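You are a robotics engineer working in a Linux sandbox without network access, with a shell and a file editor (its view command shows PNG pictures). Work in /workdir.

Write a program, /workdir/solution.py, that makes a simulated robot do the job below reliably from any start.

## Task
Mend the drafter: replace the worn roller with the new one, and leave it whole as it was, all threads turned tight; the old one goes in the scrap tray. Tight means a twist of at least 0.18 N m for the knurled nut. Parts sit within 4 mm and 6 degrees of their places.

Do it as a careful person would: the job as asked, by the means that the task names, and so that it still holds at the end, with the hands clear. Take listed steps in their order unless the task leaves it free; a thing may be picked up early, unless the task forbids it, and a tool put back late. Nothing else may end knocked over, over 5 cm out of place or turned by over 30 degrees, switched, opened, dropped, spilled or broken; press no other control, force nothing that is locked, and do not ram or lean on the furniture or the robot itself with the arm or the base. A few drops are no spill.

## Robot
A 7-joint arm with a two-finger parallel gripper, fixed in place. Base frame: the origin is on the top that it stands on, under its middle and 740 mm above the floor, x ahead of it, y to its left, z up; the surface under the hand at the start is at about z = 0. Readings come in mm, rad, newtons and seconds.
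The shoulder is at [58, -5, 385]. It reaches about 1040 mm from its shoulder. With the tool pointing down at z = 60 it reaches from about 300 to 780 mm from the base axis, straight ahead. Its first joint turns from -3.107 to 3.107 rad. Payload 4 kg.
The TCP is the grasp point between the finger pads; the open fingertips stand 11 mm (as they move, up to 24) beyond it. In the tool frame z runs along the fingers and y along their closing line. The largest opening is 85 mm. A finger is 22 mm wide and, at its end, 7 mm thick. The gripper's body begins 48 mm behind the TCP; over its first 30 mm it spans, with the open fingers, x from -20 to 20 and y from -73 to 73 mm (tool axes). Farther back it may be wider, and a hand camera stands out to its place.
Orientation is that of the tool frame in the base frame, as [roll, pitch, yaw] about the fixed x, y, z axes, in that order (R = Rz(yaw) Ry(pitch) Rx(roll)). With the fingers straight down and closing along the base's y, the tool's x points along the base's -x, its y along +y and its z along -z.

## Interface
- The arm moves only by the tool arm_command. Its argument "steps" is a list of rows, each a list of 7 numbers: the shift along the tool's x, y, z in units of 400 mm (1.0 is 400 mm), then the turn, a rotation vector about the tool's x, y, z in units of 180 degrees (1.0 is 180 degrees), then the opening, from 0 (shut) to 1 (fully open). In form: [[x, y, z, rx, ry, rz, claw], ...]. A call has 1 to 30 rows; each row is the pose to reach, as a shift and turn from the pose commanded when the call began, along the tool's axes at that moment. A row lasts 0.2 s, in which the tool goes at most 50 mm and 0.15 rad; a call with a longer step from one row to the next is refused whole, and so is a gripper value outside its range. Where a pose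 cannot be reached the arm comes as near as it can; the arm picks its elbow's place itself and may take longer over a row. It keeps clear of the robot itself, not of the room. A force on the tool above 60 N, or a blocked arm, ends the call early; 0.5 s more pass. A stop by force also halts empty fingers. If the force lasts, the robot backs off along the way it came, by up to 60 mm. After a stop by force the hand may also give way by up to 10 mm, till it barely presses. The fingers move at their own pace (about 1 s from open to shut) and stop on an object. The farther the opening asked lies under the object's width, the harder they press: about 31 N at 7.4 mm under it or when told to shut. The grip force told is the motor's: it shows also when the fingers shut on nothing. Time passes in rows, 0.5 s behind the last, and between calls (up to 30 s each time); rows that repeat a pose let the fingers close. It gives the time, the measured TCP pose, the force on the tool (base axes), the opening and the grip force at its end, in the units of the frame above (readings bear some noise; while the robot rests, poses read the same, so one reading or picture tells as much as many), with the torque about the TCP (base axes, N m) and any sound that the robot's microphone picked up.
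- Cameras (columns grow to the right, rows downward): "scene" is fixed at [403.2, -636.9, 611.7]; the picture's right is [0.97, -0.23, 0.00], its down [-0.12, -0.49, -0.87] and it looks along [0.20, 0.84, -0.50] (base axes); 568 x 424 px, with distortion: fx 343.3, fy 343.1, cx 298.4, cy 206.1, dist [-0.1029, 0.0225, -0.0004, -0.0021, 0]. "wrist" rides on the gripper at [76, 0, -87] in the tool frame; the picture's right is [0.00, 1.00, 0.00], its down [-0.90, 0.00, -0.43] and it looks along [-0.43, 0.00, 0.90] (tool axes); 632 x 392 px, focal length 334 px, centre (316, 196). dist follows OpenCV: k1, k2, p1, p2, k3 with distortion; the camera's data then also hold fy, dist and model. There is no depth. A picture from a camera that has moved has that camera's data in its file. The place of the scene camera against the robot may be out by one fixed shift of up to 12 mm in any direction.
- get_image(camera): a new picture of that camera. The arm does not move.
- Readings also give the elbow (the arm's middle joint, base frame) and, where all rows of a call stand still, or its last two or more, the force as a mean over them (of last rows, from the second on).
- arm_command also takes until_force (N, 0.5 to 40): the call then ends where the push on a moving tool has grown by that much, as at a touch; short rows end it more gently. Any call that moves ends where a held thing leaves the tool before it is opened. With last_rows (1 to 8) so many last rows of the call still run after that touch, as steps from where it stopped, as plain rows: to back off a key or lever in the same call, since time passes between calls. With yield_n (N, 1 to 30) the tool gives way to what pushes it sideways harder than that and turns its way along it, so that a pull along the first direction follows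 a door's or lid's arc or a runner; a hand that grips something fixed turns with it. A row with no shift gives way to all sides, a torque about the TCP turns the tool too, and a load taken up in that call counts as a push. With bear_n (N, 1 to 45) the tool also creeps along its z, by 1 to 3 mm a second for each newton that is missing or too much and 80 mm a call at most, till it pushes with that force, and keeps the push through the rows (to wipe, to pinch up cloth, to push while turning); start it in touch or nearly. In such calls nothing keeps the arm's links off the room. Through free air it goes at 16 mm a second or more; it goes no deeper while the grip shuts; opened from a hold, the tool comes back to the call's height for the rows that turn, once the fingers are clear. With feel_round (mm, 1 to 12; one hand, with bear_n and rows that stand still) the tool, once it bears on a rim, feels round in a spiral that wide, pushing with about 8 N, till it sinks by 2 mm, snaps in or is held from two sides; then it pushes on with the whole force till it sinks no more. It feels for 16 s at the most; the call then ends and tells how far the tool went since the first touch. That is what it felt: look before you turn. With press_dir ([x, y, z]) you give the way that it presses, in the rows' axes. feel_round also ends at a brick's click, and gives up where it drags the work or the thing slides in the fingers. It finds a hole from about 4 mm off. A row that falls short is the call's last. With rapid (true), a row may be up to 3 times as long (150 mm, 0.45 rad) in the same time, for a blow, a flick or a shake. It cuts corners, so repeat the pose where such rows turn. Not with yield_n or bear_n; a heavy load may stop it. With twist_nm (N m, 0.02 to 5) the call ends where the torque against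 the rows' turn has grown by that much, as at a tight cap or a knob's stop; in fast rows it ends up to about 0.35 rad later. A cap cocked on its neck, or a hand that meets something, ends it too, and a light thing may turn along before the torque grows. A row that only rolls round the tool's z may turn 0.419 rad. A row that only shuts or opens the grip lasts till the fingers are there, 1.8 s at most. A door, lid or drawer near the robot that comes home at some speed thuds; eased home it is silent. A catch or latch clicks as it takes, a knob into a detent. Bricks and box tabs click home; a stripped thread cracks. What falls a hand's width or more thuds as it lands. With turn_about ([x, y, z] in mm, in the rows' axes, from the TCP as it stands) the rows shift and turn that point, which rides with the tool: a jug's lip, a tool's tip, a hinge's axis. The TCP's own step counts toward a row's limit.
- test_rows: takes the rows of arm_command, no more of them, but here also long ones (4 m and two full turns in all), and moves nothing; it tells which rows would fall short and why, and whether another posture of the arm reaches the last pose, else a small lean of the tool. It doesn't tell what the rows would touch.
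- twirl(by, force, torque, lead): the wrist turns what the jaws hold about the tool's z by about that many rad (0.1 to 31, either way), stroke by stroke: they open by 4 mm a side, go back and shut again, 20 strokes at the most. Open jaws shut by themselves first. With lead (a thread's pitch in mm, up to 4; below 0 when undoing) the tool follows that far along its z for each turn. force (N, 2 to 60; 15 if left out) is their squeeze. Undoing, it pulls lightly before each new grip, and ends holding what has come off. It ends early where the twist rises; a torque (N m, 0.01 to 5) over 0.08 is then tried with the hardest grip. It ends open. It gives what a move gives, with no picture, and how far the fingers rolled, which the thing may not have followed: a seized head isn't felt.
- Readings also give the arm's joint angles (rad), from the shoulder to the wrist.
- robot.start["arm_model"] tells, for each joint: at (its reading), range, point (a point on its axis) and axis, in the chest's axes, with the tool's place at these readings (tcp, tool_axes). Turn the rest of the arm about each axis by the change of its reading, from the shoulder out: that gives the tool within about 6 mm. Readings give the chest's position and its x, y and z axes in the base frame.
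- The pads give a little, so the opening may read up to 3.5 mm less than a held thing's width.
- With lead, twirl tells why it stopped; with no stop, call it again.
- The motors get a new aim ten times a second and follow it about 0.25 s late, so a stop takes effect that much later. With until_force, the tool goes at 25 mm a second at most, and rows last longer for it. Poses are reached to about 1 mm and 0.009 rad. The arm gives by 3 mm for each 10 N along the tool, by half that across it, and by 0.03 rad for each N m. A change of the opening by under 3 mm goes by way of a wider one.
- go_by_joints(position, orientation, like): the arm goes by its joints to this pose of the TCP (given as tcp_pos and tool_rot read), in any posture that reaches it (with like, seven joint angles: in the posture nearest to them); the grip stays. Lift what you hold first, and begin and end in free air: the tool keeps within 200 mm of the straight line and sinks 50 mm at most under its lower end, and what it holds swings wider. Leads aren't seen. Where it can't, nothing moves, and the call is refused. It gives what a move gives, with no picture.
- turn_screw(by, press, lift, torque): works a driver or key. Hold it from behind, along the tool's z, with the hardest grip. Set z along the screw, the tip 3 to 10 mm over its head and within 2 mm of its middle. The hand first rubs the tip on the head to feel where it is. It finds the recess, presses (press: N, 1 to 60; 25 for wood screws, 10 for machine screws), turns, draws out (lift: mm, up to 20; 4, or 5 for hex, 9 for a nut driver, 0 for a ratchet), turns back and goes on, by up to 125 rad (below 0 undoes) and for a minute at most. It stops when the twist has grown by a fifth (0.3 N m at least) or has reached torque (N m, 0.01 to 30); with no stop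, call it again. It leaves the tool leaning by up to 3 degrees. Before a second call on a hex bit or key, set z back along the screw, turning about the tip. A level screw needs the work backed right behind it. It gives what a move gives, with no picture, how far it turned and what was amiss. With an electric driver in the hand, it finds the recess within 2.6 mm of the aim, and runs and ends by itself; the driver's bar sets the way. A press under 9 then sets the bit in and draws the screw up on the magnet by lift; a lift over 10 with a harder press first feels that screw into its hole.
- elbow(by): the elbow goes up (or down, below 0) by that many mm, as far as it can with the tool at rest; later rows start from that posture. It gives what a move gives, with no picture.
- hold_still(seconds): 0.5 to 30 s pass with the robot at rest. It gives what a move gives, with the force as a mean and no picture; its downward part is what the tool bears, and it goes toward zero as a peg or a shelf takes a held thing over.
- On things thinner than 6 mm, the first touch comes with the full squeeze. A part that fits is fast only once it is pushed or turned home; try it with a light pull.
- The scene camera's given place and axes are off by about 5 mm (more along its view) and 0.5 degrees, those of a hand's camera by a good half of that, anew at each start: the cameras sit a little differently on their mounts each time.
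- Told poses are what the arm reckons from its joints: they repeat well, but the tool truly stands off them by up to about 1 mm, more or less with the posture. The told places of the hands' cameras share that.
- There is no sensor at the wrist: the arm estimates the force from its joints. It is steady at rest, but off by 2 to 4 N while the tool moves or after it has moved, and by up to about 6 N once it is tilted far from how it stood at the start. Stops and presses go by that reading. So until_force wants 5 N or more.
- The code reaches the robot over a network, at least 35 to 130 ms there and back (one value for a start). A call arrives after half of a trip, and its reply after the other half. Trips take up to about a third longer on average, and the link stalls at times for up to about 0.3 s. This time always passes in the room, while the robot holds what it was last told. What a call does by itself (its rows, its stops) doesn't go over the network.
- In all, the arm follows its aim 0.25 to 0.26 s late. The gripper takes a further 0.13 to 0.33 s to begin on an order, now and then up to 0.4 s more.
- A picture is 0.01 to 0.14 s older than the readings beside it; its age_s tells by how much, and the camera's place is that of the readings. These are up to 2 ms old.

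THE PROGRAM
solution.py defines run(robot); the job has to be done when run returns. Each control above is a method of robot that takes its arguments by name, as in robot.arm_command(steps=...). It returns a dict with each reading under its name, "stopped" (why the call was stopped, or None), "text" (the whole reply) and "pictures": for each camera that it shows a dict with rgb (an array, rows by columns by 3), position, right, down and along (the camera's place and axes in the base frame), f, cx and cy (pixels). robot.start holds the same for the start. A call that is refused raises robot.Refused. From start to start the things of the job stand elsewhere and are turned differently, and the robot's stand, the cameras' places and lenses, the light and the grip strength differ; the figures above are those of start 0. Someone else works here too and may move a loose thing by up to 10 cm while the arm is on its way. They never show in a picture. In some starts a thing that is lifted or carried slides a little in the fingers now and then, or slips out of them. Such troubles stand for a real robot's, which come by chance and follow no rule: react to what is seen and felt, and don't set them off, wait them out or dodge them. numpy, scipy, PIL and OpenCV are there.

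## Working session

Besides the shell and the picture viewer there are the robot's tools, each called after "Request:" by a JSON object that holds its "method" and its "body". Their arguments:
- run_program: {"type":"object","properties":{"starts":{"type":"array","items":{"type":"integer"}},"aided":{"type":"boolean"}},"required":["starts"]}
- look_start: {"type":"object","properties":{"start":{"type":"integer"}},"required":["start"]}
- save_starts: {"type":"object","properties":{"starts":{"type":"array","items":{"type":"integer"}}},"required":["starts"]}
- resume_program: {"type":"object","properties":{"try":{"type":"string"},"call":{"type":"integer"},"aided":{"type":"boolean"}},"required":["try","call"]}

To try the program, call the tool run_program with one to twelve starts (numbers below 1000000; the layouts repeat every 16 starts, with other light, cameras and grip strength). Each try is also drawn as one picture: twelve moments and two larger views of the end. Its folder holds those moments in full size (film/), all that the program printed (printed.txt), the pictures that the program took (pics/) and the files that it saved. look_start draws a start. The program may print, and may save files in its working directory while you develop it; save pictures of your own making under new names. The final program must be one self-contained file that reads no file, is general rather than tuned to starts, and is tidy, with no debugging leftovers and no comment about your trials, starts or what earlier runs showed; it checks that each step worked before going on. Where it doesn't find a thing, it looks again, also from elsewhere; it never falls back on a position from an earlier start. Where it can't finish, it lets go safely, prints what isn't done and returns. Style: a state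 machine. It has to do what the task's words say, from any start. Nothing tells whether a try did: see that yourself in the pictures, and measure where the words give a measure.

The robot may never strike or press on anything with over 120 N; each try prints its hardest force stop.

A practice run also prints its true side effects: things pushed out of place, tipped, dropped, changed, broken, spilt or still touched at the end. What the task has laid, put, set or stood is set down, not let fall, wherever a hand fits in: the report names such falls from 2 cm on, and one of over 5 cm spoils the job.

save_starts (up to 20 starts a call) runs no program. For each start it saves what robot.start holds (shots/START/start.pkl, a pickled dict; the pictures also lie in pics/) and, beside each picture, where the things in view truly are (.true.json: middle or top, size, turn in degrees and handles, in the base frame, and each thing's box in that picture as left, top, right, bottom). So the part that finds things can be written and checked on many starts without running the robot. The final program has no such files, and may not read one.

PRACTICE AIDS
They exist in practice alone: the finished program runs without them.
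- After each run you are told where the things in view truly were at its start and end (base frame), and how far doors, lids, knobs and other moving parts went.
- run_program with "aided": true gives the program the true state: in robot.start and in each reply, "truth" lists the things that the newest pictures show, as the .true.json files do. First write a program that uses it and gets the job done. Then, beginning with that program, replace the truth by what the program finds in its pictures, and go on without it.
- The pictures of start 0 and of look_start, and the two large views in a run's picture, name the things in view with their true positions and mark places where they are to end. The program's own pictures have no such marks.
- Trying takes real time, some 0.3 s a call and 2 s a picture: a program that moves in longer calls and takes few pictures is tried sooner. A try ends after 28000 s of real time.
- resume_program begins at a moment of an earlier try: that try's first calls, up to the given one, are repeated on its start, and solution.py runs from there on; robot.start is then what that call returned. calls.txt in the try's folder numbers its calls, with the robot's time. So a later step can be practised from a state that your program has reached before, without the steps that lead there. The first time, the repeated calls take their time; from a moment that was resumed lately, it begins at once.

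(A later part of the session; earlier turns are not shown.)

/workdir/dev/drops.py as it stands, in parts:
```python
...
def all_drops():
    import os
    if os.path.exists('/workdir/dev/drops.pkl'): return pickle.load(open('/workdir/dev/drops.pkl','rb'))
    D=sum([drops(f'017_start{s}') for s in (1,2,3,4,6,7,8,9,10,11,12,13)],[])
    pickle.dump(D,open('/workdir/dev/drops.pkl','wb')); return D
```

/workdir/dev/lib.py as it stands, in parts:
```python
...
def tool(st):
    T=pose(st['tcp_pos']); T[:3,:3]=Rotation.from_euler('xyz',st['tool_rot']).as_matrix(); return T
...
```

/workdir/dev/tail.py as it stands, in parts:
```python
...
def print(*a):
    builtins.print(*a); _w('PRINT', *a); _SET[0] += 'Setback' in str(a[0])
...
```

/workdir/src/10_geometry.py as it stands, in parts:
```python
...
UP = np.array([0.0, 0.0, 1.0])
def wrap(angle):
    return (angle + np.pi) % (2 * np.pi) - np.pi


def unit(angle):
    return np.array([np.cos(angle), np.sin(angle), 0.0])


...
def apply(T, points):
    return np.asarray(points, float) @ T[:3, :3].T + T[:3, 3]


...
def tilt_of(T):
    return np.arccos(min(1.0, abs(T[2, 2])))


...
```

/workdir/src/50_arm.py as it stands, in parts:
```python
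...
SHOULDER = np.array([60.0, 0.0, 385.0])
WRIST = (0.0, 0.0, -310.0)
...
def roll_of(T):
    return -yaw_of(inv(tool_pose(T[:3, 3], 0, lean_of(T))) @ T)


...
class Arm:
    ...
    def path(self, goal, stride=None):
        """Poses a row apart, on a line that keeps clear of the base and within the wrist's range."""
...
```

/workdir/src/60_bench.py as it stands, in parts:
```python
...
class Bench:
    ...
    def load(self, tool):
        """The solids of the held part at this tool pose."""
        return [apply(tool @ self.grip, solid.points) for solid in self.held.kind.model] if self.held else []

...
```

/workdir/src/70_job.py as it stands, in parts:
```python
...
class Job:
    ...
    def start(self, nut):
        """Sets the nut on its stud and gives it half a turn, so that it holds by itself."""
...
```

```bash
cd /workdir; cat > dev/t_joint.py <<'E'
from lib import *
import os
for run in sorted(os.listdir('/workdir/runs')):
    if not run[:3] in ('017','018','019'): continue
    try: L=load(run+'/')
    except Exception as e: print(run,'-'); continue
    J=np.array([e['state']['joint angles'] for e in L if e['cam']=='wrist'][3:])
    el=np.array([e['state']['elbow'] for e in L if e['cam']=='wrist'][3:])
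    print(run,len(J),'j3',J[:,2].min().round(2),J[:,2].max().round(2),'j5',J[:,4].min().round(2),J[:,4].max().round(2),'j6',J[:,5].min().round(2),J[:,5].max().round(2),'j2',J[:,1].min().round(2),J[:,1].max().round(2),'elz',el[:,2].min().round())
E
cd dev; python3 t_joint.py; python3 - <<'E'
import pickle
s=pickle.load(open('/workdir/shots/0/start.pkl','rb'))
print(s['arm_model'])
E
```

```text
017_start1 34 j3 -1.69 0.08 j5 -0.02 1.16 j6 -0.09 1.43 j2 0.06 1.15 elz 562.0
017_start10 31 j3 -1.2 0.98 j5 -0.79 1.13 j6 -0.04 1.72 j2 0.28 1.28 elz 510.0
017_start11 47 j3 -1.39 0.58 j5 -0.41 1.04 j6 0.32 1.52 j2 0.35 1.06 elz 597.0
017_start12 42 j3 -1.22 0.7 j5 -0.52 1.08 j6 -0.17 1.71 j2 0.05 1.32 elz 494.0
017_start13 34 j3 -1.46 0.69 j5 -0.52 1.16 j6 0.28 1.73 j2 0.2 1.18 elz 551.0
017_start2 45 j3 -1.1 0.82 j5 -0.6 0.99 j6 0.49 1.62 j2 0.08 1.11 elz 577.0
017_start3 40 j3 -1.66 0.61 j5 -0.46 1.34 j6 0.54 1.58 j2 0.05 1.28 elz 511.0
017_start4 34 j3 -1.24 0.78 j5 -0.59 1.41 j6 0.61 1.59 j2 0.18 1.12 elz 571.0
017_start6 37 j3 -1.34 0.86 j5 -0.64 1.33 j6 0.24 1.74 j2 0.02 1.23 elz 531.0
017_start7 37 j3 -1.43 0.24 j5 -0.24 1.48 j6 0.43 1.56 j2 0.03 1.17 elz 552.0
017_start8 39 j3 -1.1 0.56 j5 -0.38 1.13 j6 0.42 1.69 j2 0.02 1.13 elz 568.0
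017_start9 36 j3 -1.62 0.55 j5 -0.39 1.5 j6 0.53 1.71 j2 0.11 1.2 elz 541.0
018_start13 50 j3 -1.37 0.71 j5 -0.52 1.17 j6 0.21 1.78 j2 0.45 1.35 elz 481.0
018_start28 37 j3 -0.8 0.67 j5 -0.51 0.82 j6 -0.11 1.32 j2 0.36 1.22 elz 535.0
018_start56 12 j3 -1.17 0.48 j5 -0.35 1.14 j6 0.39 1.29 j2 0.02 0.82 elz 677.0
018_start57 64 j3 -1.58 0.55 j5 -0.38 1.24 j6 0.21 1.83 j2 0.34 1.37 elz 476.0
018_start58 56 j3 -1.23 0.87 j5 -0.69 1.34 j6 -0.17 1.78 j2 0.47 1.28 elz 510.0
018_start59 87 j3 -1.59 0.59 j5 -0.39 1.11 j6 0.56 1.63 j2 0.34 1.12 elz 575.0
018_start60 87 j3 -1.31 0.7 j5 -0.5 1.2 j6 -0.11 1.81 j2 0.38 1.36 elz 479.0
018_start61 62 j3 -1.46 0.76 j5 -0.56 1.17 j6 0.21 1.78 j2 0.05 1.37 elz 474.0
018_start62 52 j3 -1.64 0.27 j5 -0.26 1.95 j6 0.04 1.79 j2 0.19 1.34 elz 489.0
018_start63 58 j3 -1.39 0.88 j5 -0.65 1.17 j6 -0.03 1.79 j2 0.47 1.37 elz 475.0
018_start68 62 j3 -1.41 0.83 j5 -0.66 1.45 j6 0.37 1.78 j2 0.4 1.36 elz 477.0
018_start8 145 j3 -1.47 0.55 j5 -0.4 0.79 j6 0.39 1.63 j2 0.01 1.15 elz 560.0
019_start1 78 j3 -1.76 0.42 j5 -0.44 1.86 j6 0.15 1.83 j2 0.12 1.52 elz 414.0
019_start2 39 j3 -2.3 0.84 j5 -2.8 1.0 j6 -2.05 1.52 j2 0.33 1.82 elz 286.0
019_start28 15 j3 -0.47 2.38 j5 -0.52 2.81 j6 -2.05 1.32 j2 0.33 1.33 elz 481.0
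019_start3 46 j3 -1.77 0.59 j5 -0.47 1.32 j6 -0.96 1.9 j2 0.06 1.31 elz 497.0
019_start5 64 j3 -2.17 0.98 j5 -3.0 0.8 j6 -2.05 1.37 j2 0.22 1.29 elz 496.0
019_start56 88 j3 -1.63 2.05 j5 -1.22 1.26 j6 -0.03 1.8 j2 0.28 1.99 elz 208.0
019_start58 16 j3 -2.23 0.88 j5 -3.04 0.13 j6 -2.05 1.47 j2 0.14 1.32 elz 493.0
019_start59 32 j3 -0.49 0.58 j5 -0.46 0.49 j6 -1.27 1.52 j2 0.34 1.28 elz 504.0
019_start6 81 j3 -1.59 2.37 j5 -0.73 2.47 j6 -2.05 1.79 j2 0.46 1.68 elz 332.0
019_start8 24 j3 -2.3 0.65 j5 -2.46 0.62 j6 -2.05 1.28 j2 0.27 1.79 elz 299.0
{'at': [-0.39951, 0.43267, -1.07006, 1.60239, 0.38816, 1.33849, 2.41868], 'range': [[-3.05433, 3.05433], [-2.19911, 2.19911], [-3.05433, 3.05433], [0.03491, 2.53073], [-3.05433, 3.05433], [-2.04204, 2.04204], [-3.05433, 3.05433]], 'point': [[60.0, 0.0, -128.3], [57.9, -5.0, 0.0], [136.7, -45.1, 191.0], [214.5, -74.7, 384.4], [363.2, 64.2, 338.8], [440.4, 132.5, 314.5], [440.4, 132.6, 147.0]], 'axis': [[0.0, 0.0, 1.0], [0.389, 0.9212, 0.0], [-0.3862, 0.1631, -0.9079], [-0.5469, 0.7521, 0.3678], [-0.7302, -0.6434, 0.2298], [-0.6612, 0.7502, -0.0005], [-0.0007, 0.0001, 1.0]], 'slides': [False, False, False, False, False, False, False], 'tcp': [440.5, 132.6, 5.0], 'tool_axes': [[-1.0, 0.0005, -0.0007], [0.0005, 1.0, -0.0001], [0.0007, -0.0001, -1.0]]}
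```

```bash
cd /workdir; cat dev/ctx.py; grep -n -E "INJECT|PRINT|=====|grasp|lower gap|settle" runs/019_start3/dbg.txt | cut -c1-200 | head -70
```

```text
import sys,re
run,pat=sys.argv[1],sys.argv[2]; b=int(sys.argv[3]) if len(sys.argv)>3 else 8; a=int(sys.argv[4]) if len(sys.argv)>4 else 0; nth=int(sys.argv[5]) if len(sys.argv)>5 else 0
L=open(f'/workdir/runs/{run}/dbg.txt').read().split('\n'); I=[i for i,l in enumerate(L) if re.search(pat,l)]
i=I[nth]; print('##',run)
for l in L[max(0,i-b):i+a+1]:
    l=l.replace('arm_c ','').replace(', ',',').replace('the force on the tool changed by as','force').replace('np.float64','')
    print(re.sub(r' +',' ',l)[:165])
1:===== SURVEY None call 0
37:===== UNSCREW near nut call 16
38:    grasp (413.9 183.8 117.5 | 0.2 -0.1 -87.8) rel (0.0 0.0 19.5 | 0.0 -0.0 0.0) hits 0
115:===== PARK near nut call 84
126:    lower gap -0.19622678205870514 off (-0.8 -0.1 -0.2 | -0.2 -0.0 -0.1)
134:INJECT near nut
135:    grasp (252.7 308.0 27.9 | 0.0 -30.1 -120.0) rel (-8.0 0.0 19.8 | 0.0 -30.0 0.0) hits 0
153:    lower gap 0.10505894052193199 off (-0.1 0.9 -0.9 | -0.0 -0.1 0.2)
159:PRINT injection: the near nut is not where it should be
161:INJECTED
162:===== FIND near nut call 111
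180:    settle 0.76 (248.9 299.3 13.1 | 0.0 -84.0 88.1) guess (249.8 295.8 11.0 | 0.0 0.0 -180.0)
181:PRINT The near nut is lying or held awkwardly.
182:===== PARK near nut call 125
183:    grasp (255.8 285.9 27.3 | 31.9 -19.9 72.7) rel (14.7 0.0 14.5 | 0.0 60.0 0.0) hits 5
198:PRINT Setback (set aside the near nut): something is in the way of the fingers at the near nut
201:===== PARK near nut call 137
202:    grasp (255.8 285.9 27.3 | 31.9 -19.9 72.7) rel (14.7 0.0 14.5 | 0.0 60.0 0.0) hits 5
216:PRINT Setback (set aside the near nut): something is in the way of the fingers at the near nut
219:===== PARK near nut call 148
220:    grasp (255.8 285.9 27.3 | 31.9 -19.9 72.7) rel (14.7 0.0 14.5 | 0.0 60.0 0.0) hits 5
235:PRINT Setback (set aside the near nut): something is in the way of the fingers at the near nut
238:===== PARK near nut call 160
239:    grasp (255.8 285.9 27.3 | 31.9 -19.9 72.7) rel (14.7 0.0 14.5 | 0.0 60.0 0.0) hits 5
263:    lower gap 3.37084462073412 off (-2.2 0.8 3.4 | -0.1 0.2 -0.2)
270:PRINT Setback (set aside the near nut): the near nut is not where it should be
272:===== FIND near nut call 184
290:    settle 0.76 (250.0 302.1 7.9 | -0.5 -0.1 60.4) guess (249.8 301.8 11.0 | 0.0 0.0 -180.0)
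291:PRINT The near nut is lying or held awkwardly.
292:===== PARK near nut call 198
293:    grasp (249.8 302.2 27.4 | 0.5 0.1 -119.6) rel (0.0 0.0 19.5 | 0.0 -0.0 0.0) hits 0
318:    lower gap 0.13903419739433787 off (0.3 -0.5 0.1 | 0.0 0.3 -0.1)
326:===== UNSCREW far nut call 217
327:    grasp (572.9 283.8 117.9 | 0.1 0.1 -147.9) rel (0.0 0.0 19.5 | 0.0 -0.0 0.0) hits 0
403:===== PARK far nut call 284
414:    lower gap -0.18515916452729542 off (0.9 0.4 -0.2 | 0.0 0.1 -0.2)
422:===== PARK weighting arm call 293
423:    grasp (516.2 249.9 102.2 | 0.2 0.1 -147.7) rel (-28.0 0.0 22.0 | 0.0 -0.0 0.0) hits 0
448:    lower gap -1.0429404390334405 off (0.4 1.1 -1.0 | 0.2 0.0 0.2)
456:INJECT weighting arm
457:    grasp (318.1 179.3 32.3 | -0.0 0.3 -59.9) rel (-28.0 0.0 22.0 | 0.0 -0.0 0.0) hits 0
476:    lower gap 55.493205389252815 off (-0.2 -47.8 28.2 | -0.0 -0.0 -0.2)
483:PRINT injection: the weighting arm is not where it should be
485:INJECTED
486:===== FIND weighting arm call 330
488:PRINT Setback (find the weighting arm): a move ended early: out of reach
490:===== FIND weighting arm call 332
492:PRINT Setback (find the weighting arm): a move ended early: out of reach
494:===== FIND weighting arm call 334
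496:PRINT Setback (find the weighting arm): a move ended early: out of reach
498:===== FIND weighting arm call 336
500:PRINT Setback (find the weighting arm): a move ended early: out of reach
502:===== FIND weighting arm call 338
504:PRINT Setback (find the weighting arm): a move ended early: out of reach
506:===== FIND weighting arm call 340
508:PRINT Setback (find the weighting arm): a move ended early: out of reach
509:PRINT DEV ABORT
```

```bash
cd /workdir; grep -n -E "INJECT|PRINT|=====|grasp|lower gap|settle" runs/019_start1/dbg.txt | cut -c1-170 | head -90
```

```text
1:===== SURVEY None call 0
38:===== UNSCREW near nut call 16
39:    grasp (381.4 -6.0 117.1 | 0.2 -0.0 -88.1) rel (0.0 0.0 19.5 | 0.0 -0.0 0.0) hits 0
116:===== PARK near nut call 84
131:    lower gap -0.32420692817019514 off (-0.4 0.4 -0.3 | -0.2 -0.1 -0.2)
139:INJECT near nut
140:    grasp (563.8 74.9 28.1 | -0.0 -30.0 -180.0) rel (-8.0 0.0 19.8 | 0.0 -30.0 0.0) hits 0
159:    lower gap 34.60205030941542 off (-34.6 0.1 0.1 | 0.2 -0.8 -0.3)
165:PRINT injection: the near nut is not where it should be
167:INJECTED
168:===== FIND near nut call 116
186:    settle 0.79 (565.7 49.6 6.2 | 179.8 -1.4 143.8) guess (565.7 50.7 11.0 | 0.0 0.0 -140.0)
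187:PRINT The near nut is lying or held awkwardly.
188:===== PARK near nut call 130
189:    grasp (573.2 52.4 25.2 | -1.5 -30.5 -155.5) rel (7.8 0.0 -19.0 | 180.0 30.0 180.0) hits 2
212:    lower gap 35.403033923156784 off (35.4 0.3 -0.0 | 0.0 -0.4 0.5)
213:PRINT Setback (set aside the near nut): the bench is not clear there
216:===== PARK near nut call 150
222:    lower gap 9.336276827086767 off (9.3 0.6 -0.3 | -0.1 -0.0 0.2)
229:===== PARK near nut call 158
230:    grasp (327.2 -205.0 29.4 | 0.0 -30.0 -150.0) rel (14.7 0.0 14.5 | 0.0 60.0 0.0) hits 2
247:    lower gap 7.662057338730586 off (0.3 0.5 7.7 | -0.0 -0.7 -0.1)
255:===== UNSCREW far nut call 174
256:    grasp (547.1 -94.8 117.8 | 0.1 0.1 -118.1) rel (0.0 0.0 19.5 | 0.0 -0.0 0.0) hits 0
332:===== PARK far nut call 241
342:    lower gap -0.20568453642344764 off (-0.3 0.4 -0.2 | -0.1 -0.2 -0.1)
350:===== PARK weighting arm call 249
351:    grasp (489.3 -61.5 101.9 | -0.1 0.2 152.1) rel (-28.0 0.0 22.0 | 0.0 -0.0 0.0) hits 0
375:    lower gap -0.4780814926813832 off (-0.3 0.0 -0.5 | -0.2 -0.2 0.0)
383:INJECT weighting arm
384:    grasp (435.1 -202.7 33.0 | -0.0 0.5 150.0) rel (-28.0 0.0 22.0 | 0.0 -0.0 0.0) hits 0
402:    lower gap 3.8045097679560858 off (0.3 -3.1 2.2 | -0.1 -0.2 0.1)
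409:PRINT injection: the weighting arm is not where it should be
411:INJECTED
412:===== FIND weighting arm call 284
429:    settle 0.93 (419.9 -174.2 9.6 | 0.3 0.1 155.0) guess (418.7 -174.3 13.0 | 0.0 0.0 155.0)
430:PRINT The weighting arm is lying or held awkwardly.
431:===== PARK weighting arm call 297
432:    grasp (445.3 -185.9 31.6 | 0.3 0.1 155.0) rel (-28.0 0.0 22.0 | 0.0 -0.0 0.0) hits 0
455:    lower gap -0.6732757297978971 off (-0.1 -0.2 -0.7 | -0.1 0.0 -0.1)
463:===== SCRAP worn roller call 314
464:    grasp (464.7 -49.3 77.2 | 0.1 0.1 -117.9) rel (0.0 0.0 15.0 | 0.0 -0.0 0.0) hits 0
486:    lower gap 1.9015670262932467 off (-0.1 1.1 1.9 | 0.4 -0.1 0.1)
493:===== SEAT new roller call 331
494:    grasp (170.2 -248.1 32.0 | -0.0 -1.8 149.6) rel (0.0 0.0 15.0 | 0.0 -0.0 0.0) hits 0
530:    lower gap -0.0172188223312304 off (0.5 0.7 -0.0 | 0.1 0.3 0.2)
538:===== SEAT weighting arm call 352
539:    grasp (435.1 -202.5 32.7 | -0.0 0.5 149.8) rel (-28.0 0.0 22.0 | 0.0 -0.0 0.0) hits 0
574:    lower gap -0.86565658793441 off (-0.8 0.1 -0.9 | -0.2 -0.0 -0.1)
582:===== START near nut call 372
583:    grasp (313.0 -214.0 28.1 | -0.1 0.0 120.0) rel (0.0 0.0 19.5 | 0.0 -0.0 0.0) hits 0
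619:    lower gap 7.894459356386676 off (-0.6 -0.6 7.9 | -0.1 0.1 -0.1)
632:===== START far nut call 397
633:    grasp (602.8 -200.2 27.6 | 0.0 0.1 90.0) rel (0.0 0.0 19.5 | 0.0 -0.0 0.0) hits 0
669:    lower gap 7.300484109281996 off (-0.1 0.1 7.3 | 0.2 0.2 -0.1)
682:===== TIGHTEN near nut call 422
683:    grasp (382.1 -4.3 122.5 | -0.1 -0.0 91.8) rel (0.0 0.0 19.5 | 0.0 -0.0 0.0) hits 0
798:PRINT The near nut bore a twist of 0.48 N m.
799:===== TIGHTEN far nut call 524
800:    grasp (547.9 -93.8 123.4 | 0.1 0.1 -148.0) rel (0.0 0.0 19.5 | 0.0 -0.0 0.0) hits 0
920:PRINT The far nut bore a twist of 0.47 N m.
921:===== INSPECT None call 631
948:===== DONE None call 643
949:PRINT Done: the new roller is in, both nuts are tight and the worn roller is in the tray.
```

```bash
cd /workdir; python3 dev/ctx.py 019_start3 "injection: the near" 10 1; python3 dev/ctx.py 019_start1 "lower gap 34.6" 5 7;  python3 dev/ctx.py 019_start1 "lower gap 9.33" 5 26; python3 dev/ctx.py 019_start1 "lower gap 3.80" 4 8; for s in 6 56; do echo; grep -n -E "INJECT|PRINT|grasp|lower gap|settle" runs/019_start$s/dbg.txt | cut -c1-150 | sed -n 2,32p; done
```

```text
## 019_start3
103 t200 n15 [253.3,288.9,67.5] roll 0.58 tilt 1.047 F [1.2,-1.1,-1.6] M -0.04 w 28.9 30.9 
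104 t204 n20 uf [249.0,281.6,22.0] roll 0.59 tilt 1.051 F [3.0,-2.9,5.2] M 0.38 w 28.9 30.8 
105 t206 n4 uf [249.1,281.5,22.0] roll 0.59 tilt 1.051 F [1.6,-3.0,0.0] M 0.32 w 28.9 31.1 stopped in row 3: force much a 
106 t207 n6 uf [248.6,281.6,22.1] roll 0.59 tilt 1.045 F [1.9,-2.7,0.0] M 0.18 w 28.9 30.8 stopped in row 4: force much a 
 lower gap 0.10505894052193199 off (-0.1 0.9 -0.9 | -0.0 -0.1 0.2)
107 t208 n3 [248.6,281.6,22.0] roll 0.59 tilt 1.045 F [1.9,-2.5,-0.7] M 0.19 w 43.2 0.1 
108 t210 n2 [248.0,281.9,51.8] roll 0.59 tilt 1.045 F [1.4,-4.2,-0.6] M 0.26 w 43.2 0.1 
109 t211 n4 [292.7,349.4,160.3] roll 0.59 tilt 1.040 F [0.3,-2.2,-0.1] M 0.08 w 43.2 0.0 
110 pic wrist 
 agree gold 0.00
PRINT injection: the near nut is not where it should be
111 t212 n3 [292.8,349.1,159.8] roll 0.59 tilt 1.042 F [-0.2,-2.8,0.0] M 0.02 w 43.2 0.0 
## 019_start1
107 t203 n20 [563.6,58.3,86.9] roll 1.97 tilt 1.044 F [-2.1,0.2,-0.8] M -0.2 w 29.2 26.9 
108 t203 n1 [563.6,58.3,87.0] roll 1.97 tilt 1.042 F [-2.4,1.3,-0.6] M -0.18 w 29.2 27.0 
109 t207 n20 uf [564.6,59.6,57.7] roll 1.97 tilt 1.035 F [-2.2,-0.7,-0.1] M -0.26 w 29.2 26.4 stopped in row 15: force much 
110 t208 n19 uf [564.8,58.8,57.8] roll 1.97 tilt 1.040 F [-2.6,0.0,1.3] M -0.21 w 29.2 27.1 stopped in row 3: force much a 
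111 t209 n19 uf [564.7,58.4,57.7] roll 1.97 tilt 1.033 F [-3.4,1.4,3.5] M -0.34 w 29.2 27.0 stopped in row 4: force much a 
 lower gap 34.60205030941542 off (-34.6 0.1 0.1 | 0.2 -0.8 -0.3)
112 t211 n3 [564.7,59.9,57.7] roll 1.97 tilt 1.045 F [-3.6,2.0,3.6] M -0.38 w 43.2 0.1 
113 t212 n2 [563.9,58.1,86.8] roll 1.98 tilt 1.049 F [-3.6,0.7,-0.7] M -0.3 w 43.6 0.0 
114 t213 n3 [563.9,58.2,160.6] roll 1.98 tilt 1.046 F [-2.9,0.1,0.1] M -0.28 w 43.6 0.1 
115 pic wrist nut[565,52,8] t180
 agree gold 0.00
PRINT injection: the near nut is not where it should be
116 t214 n3 [563.9,58.5,160.2] roll 1.98 tilt 1.047 F [-2.5,0.1,0.1] M -0.27 w 43.6 0.0 
## 019_start1
 parking near nut (314.7 -212.3 8.0 | 0.0 0.0 0.0)
151 t284 n20 [311.1,-208.7,66.6] roll 1.31 tilt 1.035 F [-2.5,-2.3,0.8] M 0.4 w 30.0 26.6 
152 t284 n2 [298.5,-222.6,66.6] roll 1.28 tilt 1.044 F [-1.6,-1.9,1.0] M 0.35 w 30.0 27.0 
153 t288 n20 uf [298.3,-222.6,31.1] roll 1.27 tilt 1.044 F [-1.7,-2.9,1.7] M 0.47 w 30.0 26.9 stopped in row 17: force much 
154 t290 n9 uf [298.1,-222.5,31.5] roll 1.27 tilt 1.047 F [-0.8,-3.0,4.1] M 0.51 w 30.0 26.7 stopped in row 3: force much a 
 lower gap 9.336276827086767 off (9.3 0.6 -0.3 | -0.1 -0.0 0.2)
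155 t291 n3 [298.0,-222.7,31.6] roll 1.28 tilt 1.049 F [-0.9,-1.3,3.3] M 0.35 w 43.9 0.1 
156 t292 n2 [297.9,-222.1,60.9] roll 1.27 tilt 1.053 F [-0.5,-2.1,1.4] M 0.38 w 43.9 0.0 
157 t293 n4 [298.5,-221.9,160.6] roll 1.27 tilt 1.053 F [-2.5,-3.8,1.7] M 0.39 w 43.9 0.0 
158 pic wrist nut[315,-215,15] t90
 agree gold 0.60
 sight near nut (314.7 -212.3 14.7 | -150.0 -90.0 0.0) lift 6.0
===== PARK near nut call 158
 grasp (327.2 -205.0 29.4 | 0.0 -30.0 -150.0) rel (14.7 0.0 14.5 | 0.0 60.0 0.0) hits 2
159 t297 n12 [327.4,-205.1,159.8] roll 1.17 tilt 0.525 F [-1.0,0.4,0.6] M 0.06 w 43.9 0.0 
160 pic wrist nut[315,-215,15] t90
 agree gold 0.55
 sight near nut (314.7 -212.3 14.7 | -150.0 -90.0 0.0) lift 6.0
161 t302 n20 uf [327.0,-205.8,110.0] roll 1.18 tilt 0.527 F [0.4,1.3,2.4] M 0.24 w 43.9 0.0 
162 t306 n19 uf [327.3,-204.6,65.4] roll 1.18 tilt 0.524 F [0.3,0.0,0.7] M 0.02 w 43.9 0.1 
163 pic wrist nut[315,-215,15] t90
 agree gold 0.63
 sight near nut (314.7 -212.3 14.7 | -150.0 -90.0 0.0) lift 6.0
164 t307 n4 uf [326.9,-205.1,58.6] roll 1.18 tilt 0.522 F [0.3,-0.7,-1.3] M -0.04 w 43.9 0.0 
165 t310 n13 uf [327.5,-205.2,30.2] roll 1.17 tilt 0.525 F [0.5,0.5,0.7] M 0.11 w 43.9 0.0 
166 t312 n3 [327.5,-205.2,30.4] roll 1.17 tilt 0.525 F [-0.1,1.3,0.8] M 0.11 w 29.2 27.1 
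167 t314 n6 uf [327.4,-205.1,40.1] roll 1.17 tilt 0.525 F [1.7,-1.3,-2.0] M -0.3 w 29.2 26.4 
168 t318 n14 [300.9,-220.6,68.2] roll 1.26 tilt 1.047 F [-0.6,-3.1,2.1] M 0.56 w 29.2 26.7 
169 t322 n20 uf [301.5,-220.2,30.7] roll 1.27 tilt 1.037 F [-0.6,-2.7,2.5] M 0.38 w 29.2 27.2 stopped in row 18: force much 
170 t323 n9 uf [301.3,-220.5,30.5] roll 1.26 tilt 1.035 F [-2.1,-2.7,5.1] M 0.36 w 29.2 26.6 stopped in row 3: force much a 
 lower gap 7.662057338730586 off (0.3 0.5 7.7 | -0.0 -0.7 -0.1)
171 t324 n3 [301.4,-220.3,31.3] roll 1.26 tilt 1.044 F [-0.9,-1.8,5.6] M 0.27 w 43.6 0.0 
## 019_start1
275 t526 n9 [425.2,-217.8,81.1] roll 0.01 tilt 1.011 F [-3.3,-1.4,-1.3] M -0.11 w 25.9 26.8 
276 t531 n20 uf [425.2,-218.1,30.7] roll 0.02 tilt 1.014 F [-1.1,-1.1,-0.6] M 0.29 w 25.9 27.0 
277 t532 n7 uf [425.3,-218.2,29.9] roll 0.02 tilt 1.014 F [-0.9,-1.8,0.1] M 0.52 w 25.9 27.6 stopped in row 3: force much a 
278 t533 n7 uf [425.3,-218.2,29.9] roll 0.02 tilt 1.014 F [-1.5,-2.2,1.7] M 0.28 w 25.9 26.6 stopped in row 3: force much a 
 lower gap 3.8045097679560858 off (0.3 -3.1 2.2 | -0.1 -0.2 0.1)
279 t534 n2 [425.2,-218.3,36.8] roll 0.02 tilt 1.014 F [-2.5,-4.5,-0.7] M 0.19 w 25.9 27.1 
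280 t536 n3 [425.2,-218.3,36.7] roll 0.02 tilt 1.014 F [-2.7,-2.8,3.2] M 0.04 w 40.4 0.0 
281 t537 n2 [413.0,-240.1,52.4] roll 0.08 tilt 1.013 F [-2.1,-1.4,2.2] M 0.13 w 40.4 0.0 
282 t538 n4 [413.1,-240.2,160.7] roll 0.08 tilt 1.013 F [-1.8,-1.1,1.3] M 0.01 w 40.4 0.0 
283 pic wrist 
 agree red -0.06
PRINT injection: the weighting arm is not where it should be
284 t539 n3 [412.9,-240.3,160.2] roll 0.08 tilt 1.015 F [-1.5,-0.5,1.4] M 0.01 w 40.4 0.0 

126:    lower gap -0.874051883822677 off (-0.8 0.8 -0.9 | -0.1 -0.0 -0.2)
134:INJECT near nut
135:    grasp (351.6 -33.7 27.7 | 0.0 -30.0 -120.0) rel (-8.0 0.0 19.8 | 0.0 -30.0 0.0) hits 0
152:    lower gap 1.7562238664391536 off (-1.8 0.1 0.3 | -0.0 -0.0 -0.0)
159:    grasp (354.4 -29.3 28.1 | 0.0 -30.0 -120.0) rel (-13.4 0.0 -14.4 | 180.0 -60.0 180.0) hits 0
176:    lower gap 0.5682551543552758 off (0.2 0.3 -0.6 | -0.2 -0.1 -0.2)
183:INJECTED
201:    settle 0.81 (349.0 -39.7 5.7 | 178.7 0.2 -136.3) guess (349.2 -39.7 11.0 | 0.0 0.0 -5.0)
202:PRINT The near nut is lying or held awkwardly.
204:    grasp (339.5 -49.2 20.0 | -2.6 60.2 -138.6) rel (-13.4 0.0 -14.4 | 180.0 -60.0 180.0) hits 4
222:    lower gap -1.3223567429691983 off (1.3 -0.1 -0.1 | 0.1 0.2 0.2)
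230:    grasp (339.9 -54.3 29.4 | 0.0 -30.0 60.0) rel (14.7 0.0 14.5 | 0.0 60.0 0.0) hits 0
248:    lower gap 1.3291517118392484 off (-0.0 0.2 1.3 | -0.0 0.1 0.1)
257:    grasp (657.0 112.2 117.6 | -0.3 0.1 130.3) rel (0.0 0.0 19.5 | 0.0 -0.0 0.0) hits 0
343:    lower gap -0.3237192300449472 off (0.3 -0.6 -0.3 | -0.1 -0.0 -0.2)
352:    grasp (595.1 134.0 102.0 | -0.2 0.2 160.4) rel (-28.0 0.0 22.0 | 0.0 -0.0 0.0) hits 0
376:    lower gap -0.6379109316315414 off (-0.6 -0.3 -0.6 | 0.1 -0.2 0.1)
384:INJECT weighting arm
385:    grasp (602.8 -22.8 31.9 | 0.1 0.4 170.1) rel (-28.0 0.0 22.0 | 0.0 -0.0 0.0) hits 0
403:    lower gap 3.1869152941443843 off (-0.3 -2.9 1.4 | -0.0 0.1 0.1)
410:PRINT injection: the weighting arm is not where it should be
412:INJECTED
430:    settle 0.93 (577.3 -7.4 8.7 | -1.8 0.1 173.4) guess (577.2 -6.7 13.0 | 0.0 0.0 175.0)
431:PRINT The weighting arm is lying or held awkwardly.
433:    grasp (605.0 -11.3 30.8 | -1.8 0.1 173.4) rel (-28.0 0.0 22.0 | 0.0 -0.0 0.0) hits 0
457:    lower gap -1.1103810849283242 off (-0.2 -0.1 -1.1 | -0.2 -0.1 0.2)
466:    grasp (568.7 143.9 77.2 | 0.2 0.2 -109.6) rel (0.0 0.0 15.0 | 0.0 -0.0 0.0) hits 0
488:    lower gap 0.5876854126259374 off (0.3 0.5 0.5 | -0.1 0.1 0.5)
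496:    grasp (416.0 54.6 26.8 | -0.0 0.7 -104.8) rel (0.0 0.0 15.0 | 0.0 -0.0 0.0) hits 0
531:    lower gap 0.5398185161086388 off (0.4 0.2 0.5 | 0.0 0.2 0.2)
540:    grasp (602.6 -22.2 32.0 | 0.0 0.4 170.1) rel (-28.0 0.0 22.0 | 0.0 -0.0 0.0) hits 0

127:    lower gap -2.0950042550705383 off (0.4 -0.0 -2.1 | 0.1 -0.0 -0.2)
135:INJECT near nut
136:    grasp (268.0 217.5 27.6 | 0.0 -30.0 -150.0) rel (-8.0 0.0 19.8 | 0.0 -30.0 0.0) hits 0
153:    lower gap 46.37597515030822 off (-46.4 -0.2 -2.0 | -0.9 -8.7 4.4)
159:PRINT injection: the near nut is not where it should be
161:INJECTED
164:PRINT Setback (find the near nut): a move ended early: out of reach
183:    settle 0.79 (233.7 211.0 5.1 | -178.3 -0.7 -167.2) guess (236.2 211.5 11.0 | 0.0 0.0 90.0)
184:PRINT The near nut is lying or held awkwardly.
186:    grasp (220.9 215.4 19.5 | 3.7 60.2 166.0) rel (-13.4 0.0 -14.4 | 180.0 -60.0 180.0) hits 4
199:PRINT Setback (set aside the near nut): something is in the way of the fingers at the near nut
203:    grasp (236.7 198.4 19.9 | -1.3 58.3 -78.3) rel (-13.4 0.0 -14.4 | 180.0 -60.0 180.0) hits 4
205:PRINT Setback (set aside the near nut): a move ended early: out of reach
208:    grasp (246.5 207.5 19.6 | -3.7 59.7 -20.4) rel (-13.4 0.0 -14.4 | 180.0 -60.0 180.0) hits 4
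227:    lower gap 0.9783948740799353 off (-1.0 -0.1 -0.5 | 0.0 -0.2 -0.1)
235:    grasp (273.8 205.2 29.4 | 0.0 -30.0 150.0) rel (14.7 0.0 14.5 | 0.0 60.0 0.0) hits 0
254:    lower gap 2.87776318920951 off (-0.4 -0.0 2.9 | -0.0 0.2 -0.0)
263:    grasp (393.3 450.4 116.4 | -0.1 0.0 153.8) rel (0.0 0.0 19.5 | 0.0 -0.0 0.0) hits 0
341:PRINT Setback (set aside the far nut): a move ended early: stopped in row 8: the held thing left the tool; the commanded pose is now the measured 
362:    settle 0.81 (444.6 443.4 5.8 | 0.0 -3.5 -124.3) guess (445.3 442.7 11.0 | 0.0 0.0 -149.5)
363:PRINT The far nut is lying or held awkwardly.
365:    grasp (445.3 444.4 25.2 | 1.8 -3.0 -154.4) rel (0.0 0.0 19.5 | 0.0 -0.0 0.0) hits 0
390:    lower gap -2.072413270445054 off (-0.2 -0.2 -2.1 | 0.1 -0.0 0.1)
399:    grasp (338.5 413.7 101.1 | -0.0 0.1 -146.1) rel (-28.0 0.0 22.0 | 0.0 -0.0 0.0) hits 0
424:    lower gap -3.5683615124341266 off (-1.9 -0.1 -3.6 | -0.1 0.7 -0.2)
432:INJECT weighting arm
433:    grasp (264.2 658.4 31.4 | -0.0 0.3 -120.1) rel (-28.0 0.0 22.0 | 0.0 -0.0 0.0) hits 0
451:    lower gap 3.921247361723525 off (0.4 -3.4 2.0 | -0.5 -0.3 0.2)
458:PRINT injection: the weighting arm is not where it should be
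460:INJECTED
478:    settle 0.95 (240.8 637.8 8.9 | -0.3 0.1 -119.0) guess (239.2 634.5 13.0 | 0.0 0.0 -120.0)
```

```bash
cd /workdir; cat > dev/t_joint.py <<'E'
from lib import *
import os
def bend(T):
    reach=apply(T,WRIST)-SHOULDER; d=np.linalg.norm(reach)
    pitch=np.arcsin(reach[2]/d)-np.arccos(np.clip((314.3**2+d*d-420.8**2)/(2*314.3*d),-1,1))
    return T[:3,2]@(np.sin(pitch)*unit(np.arctan2(reach[1],reach[0]))-np.cos(pitch)*UP)
for run in sorted(os.listdir('/workdir/runs')):
    if not run[:3] in ('018','019'): continue
    L=[e for e in load(run+'/') if e['cam']=='wrist'][3:]
    J=np.array([e['state']['joint angles'] for e in L]); T=[tool(e['state']) for e in L]
    d=np.array([wrap(j[6]-roll_of(t)) for j,t in zip(J,T)]); tl=np.array([tilt_of(t) for t in T]); b=np.array([bend(t) for t in T])
    lo=tl<0.5
    print(run,'j7-roll upright %.2f..%.2f'%(d[lo].min(),d[lo].max()),'bend min %.2f'%b[lo].min(), ' '.join('[t%.1f b%.2f d%.1f j5 %.1f j6 %.1f]'%(t,bb,dd,j[4],j[5]) for t,bb,dd,j in list(zip(tl[~lo],b[~lo],d[~lo],J[~lo]))[::2][:6]))
E
cd dev; python3 t_joint.py; cat drops.py | head -30
```

```text
018_start13 j7-roll upright -0.99..0.48 bend min 0.21 
018_start28 j7-roll upright -1.32..0.48 bend min -0.10 
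018_start56 j7-roll upright -1.20..0.34 bend min 0.34 
018_start57 j7-roll upright -1.28..0.35 bend min 0.16 
018_start58 j7-roll upright -1.45..0.59 bend min -0.04 
018_start59 j7-roll upright -0.84..0.34 bend min 0.53 
018_start60 j7-roll upright -0.70..0.47 bend min -0.09 
018_start61 j7-roll upright -0.97..0.51 bend min 0.21 
018_start62 j7-roll upright -1.95..0.26 bend min -0.12 
018_start63 j7-roll upright -0.88..0.56 bend min -0.03 
018_start68 j7-roll upright -1.59..0.61 bend min 0.13 
018_start8 j7-roll upright -0.68..0.39 bend min 0.34 
019_start1 j7-roll upright -1.85..0.19 bend min -0.06 [t0.5 b1.00 d-0.1 j5 0.2 j6 1.7] [t1.0 b0.76 d0.0 j5 0.2 j6 1.7] [t0.5 b0.99 d-0.2 j5 0.3 j6 1.5] [t0.5 b0.70 d-0.4 j5 0.2 j6 0.8] [t1.1 b0.44 d0.7 j5 0.1 j6 0.6]
019_start2 j7-roll upright -0.68..2.77 bend min 0.26 [t0.5 b0.95 d0.0 j5 0.1 j6 1.5] [t1.0 b-0.72 d-0.6 j5 -0.2 j6 -0.8] [t0.7 b0.89 d3.1 j5 -2.5 j6 -1.6] [t1.0 b-0.77 d1.1 j5 -0.4 j6 -1.8]
019_start28 j7-roll upright -2.64..0.49 bend min 0.14 [t0.5 b0.50 d-1.2 j5 0.8 j6 0.8] [t1.0 b0.33 d-0.9 j5 1.9 j6 -1.4] [t0.5 b0.61 d-2.6 j5 2.3 j6 -1.0]
019_start3 j7-roll upright -1.25..0.46 bend min 0.09 [t0.5 b0.95 d-0.1 j5 0.1 j6 1.2] [t1.0 b-0.44 d0.3 j5 0.7 j6 -0.7] [t0.6 b0.27 d0.6 j5 -0.1 j6 0.3] [t0.6 b0.27 d0.7 j5 -0.1 j6 0.3] [t0.6 b0.27 d0.7 j5 -0.2 j6 0.3] [t0.6 b0.28 d0.8 j5 -0.2 j6 0.3]
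019_start5 j7-roll upright -0.71..2.99 bend min 0.40 [t0.5 b0.93 d0.2 j5 -0.1 j6 1.3] [t1.1 b-0.20 d-0.4 j5 -0.5 j6 -0.2] [t0.5 b0.88 d0.5 j5 -0.5 j6 1.2]
019_start56 j7-roll upright -1.26..1.54 bend min 0.02 [t0.5 b0.88 d-0.1 j5 0.2 j6 1.1] [t0.9 b0.01 d-0.8 j5 -0.1 j6 -0.0] [t1.1 b0.36 d-0.0 j5 -1.0 j6 0.8] [t1.0 b0.81 d-0.3 j5 0.9 j6 1.5] [t0.5 b0.62 d0.3 j5 0.0 j6 0.7] [t1.0 b0.54 d-0.8 j5 0.1 j6 0.7]
019_start58 j7-roll upright -0.12..3.03 bend min 0.36 [t0.5 b0.62 d1.0 j5 -0.8 j6 1.0] [t1.1 b0.16 d1.0 j5 -1.8 j6 -1.0] [t0.5 b0.76 d2.8 j5 -2.5 j6 -1.1]
019_start59 j7-roll upright -0.42..0.36 bend min 0.61 [t0.5 b0.86 d0.4 j5 -0.5 j6 1.3] [t1.0 b-0.85 d0.3 j5 0.1 j6 -1.0] [t1.1 b-0.95 d-0.1 j5 -0.0 j6 -1.3] [t1.1 b-0.95 d-0.1 j5 -0.0 j6 -1.3] [t1.1 b-0.95 d-0.1 j5 -0.0 j6 -1.3] [t1.1 b-0.95 d-0.1 j5 -0.0 j6 -1.3]
019_start6 j7-roll upright -2.09..0.58 bend min 0.01 [t0.5 b0.67 d-0.8 j5 0.5 j6 0.9] [t1.0 b0.45 d0.2 j5 0.6 j6 0.6] [t0.5 b0.50 d-1.3 j5 0.9 j6 0.9] [t1.0 b0.17 d-1.1 j5 2.2 j6 -0.3] [t0.5 b0.68 d-1.4 j5 1.0 j6 1.4] [t0.5 b-0.05 d0.1 j5 0.6 j6 -0.1]
019_start8 j7-roll upright -0.61..2.49 bend min 0.04 [t0.5 b0.87 d0.1 j5 -0.1 j6 1.1] [t0.9 b0.00 d0.6 j5 -1.5 j6 -0.4] [t0.5 b0.26 d2.3 j5 -1.7 j6 -1.3] [t0.5 b0.62 d2.4 j5 -2.2 j6 -1.2] [t1.0 b0.54 d1.1 j5 -2.0 j6 -1.5]
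import sys,re,ast; sys.path.insert(0,'/workdir/dev')
from lib import *
def drops(run):
    L=entries(run); txt=open(f'/workdir/runs/{run}/dbg.txt').read().split('\n'); out=[]
    for i,l in enumerate(txt):
        if l.startswith('STUDY'):
            name=' '.join(l.split()[1:-1]); n=int(l.split()[-1])
            land=next(x for x in txt[i:] if x.startswith('LANDED') or x.startswith('NOT SEEN'))
            E=[e for e in L if e['n']>n]
            wide=E[:3]; close=[]
            if land.startswith('LANDED'):
                tr=ast.literal_eval(land[land.index('{'):])
                for e in E[3:6]:
                    if abs(e['state']['grip_width']-85)<3 and e['state']['tcp_pos'][2]<300: close.append(e)
                    else: break
            else: tr=None
            out.append(dict(run=run,name=name,wide=wide,close=close,truth=tr))
    return out
def all_drops():
    import os
    if os.path.exists('/workdir/dev/drops.pkl'): return pickle.load(open('/workdir/dev/drops.pkl','rb'))
    D=sum([drops(f'017_start{s}') for s in (1,2,3,4,6,7,8,9,10,11,12,13)],[])
    pickle.dump(D,open('/workdir/dev/drops.pkl','wb')); return D
```

```bash
cd /workdir; cp -r src src_v4; cat dev/ed.py; python3 - <<'E'
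import sys; sys.path.insert(0,'dev')
from drops import *
for d in all_drops():
    t=d['truth']
    print(d['run'][4:],d['name'],t and ([round(c) for c in t['centre']],t.get('tilt')))
E
```

```text
def sub(f,*pairs):
    f='/workdir/src/'+f if not f.startswith('/') else f
    s=open(f).read()
    for a,b in zip(pairs[::2],pairs[1::2]):
        assert s.count(a)>=1,(f,a)
        s=s.replace(a,b)
    open(f,'w').write(s)
def between(f,a,b,new):
    f='/workdir/src/'+f; s=open(f).read(); i=s.index(a); j=s.index(b,i) if b else len(s); open(f,'w').write(s[:i]+new+s[j:])
start1 near nut ([381, -4, 104], 0)
start1 far nut ([548, -91, 104], 0)
start1 weighting arm ([433, -146, 10], 0)
start1 new roller ([339, -630, -726], 127)
start2 near nut ([123, 475, 17], 124)
start2 far nut ([437, 437, 104], 0)
start2 weighting arm ([308, 340, 48], 25)
start2 worn roller ([370, 491, 69], 61)
start2 new roller ([272, 458, 73], 76)
start3 near nut ([474, 327, 15], 142)
start3 far nut ([598, 240, 29], 90)
start3 weighting arm ([470, 225, 78], 27)
start3 new roller ([411, 378, 14], 91)
start4 near nut ([466, 148, 104], 0)
start4 far nut ([667, -263, -732], 0)
start4 weighting arm ([569, 62, 13], 90)
start4 new roller ([574, 179, 86], 54)
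start6 near nut ([258, -69, 8], 0)
start6 far nut ([679, 179, 22], 180)
start6 weighting arm ([569, 122, 86], 22)
start6 new roller ([606, 150, 102], 38)
start7 near nut ([436, -3, 8], 0)
start7 far nut ([710, 41, 8], 180)
start7 weighting arm ([492, 120, 89], 90)
start7 new roller ([512, 155, 107], 28)
start8 near nut ([253, 257, 8], 0)
start8 far nut ([428, 486, 8], 180)
start8 weighting arm ([271, 512, 13], 90)
start8 worn roller ([331, 423, 72], 23)
start9 near nut ([385, 219, 8], 0)
start9 far nut ([688, 70, 11], 28)
start9 weighting arm ([521, 70, 86], 0)
start9 new roller ([501, 148, 65], 138)
start10 near nut ([45, -479, 104], 0)
start10 far nut ([48, -686, 22], 180)
start10 weighting arm ([96, -564, 89], 90)
start11 near nut ([515, 201, 22], 0)
start11 far nut ([599, 32, 104], 0)
start11 weighting arm ([545, 109, 80], 0)
start11 worn roller ([544, 109, 62], 4)
start11 new roller ([532, 133, 86], 55)
start12 near nut ([454, 67, 22], 0)
start12 far nut ([638, 109, 101], 32)
start12 weighting arm ([550, 110, 80], 0)
start12 worn roller ([859, 112, 18], 177)
start13 near nut ([516, 14, 99], 6)
start13 far nut ([115, -2156, -725], 87)
start13 weighting arm ([626, 85, 13], 3)
start13 new roller ([428, -17, 14], 90)
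```

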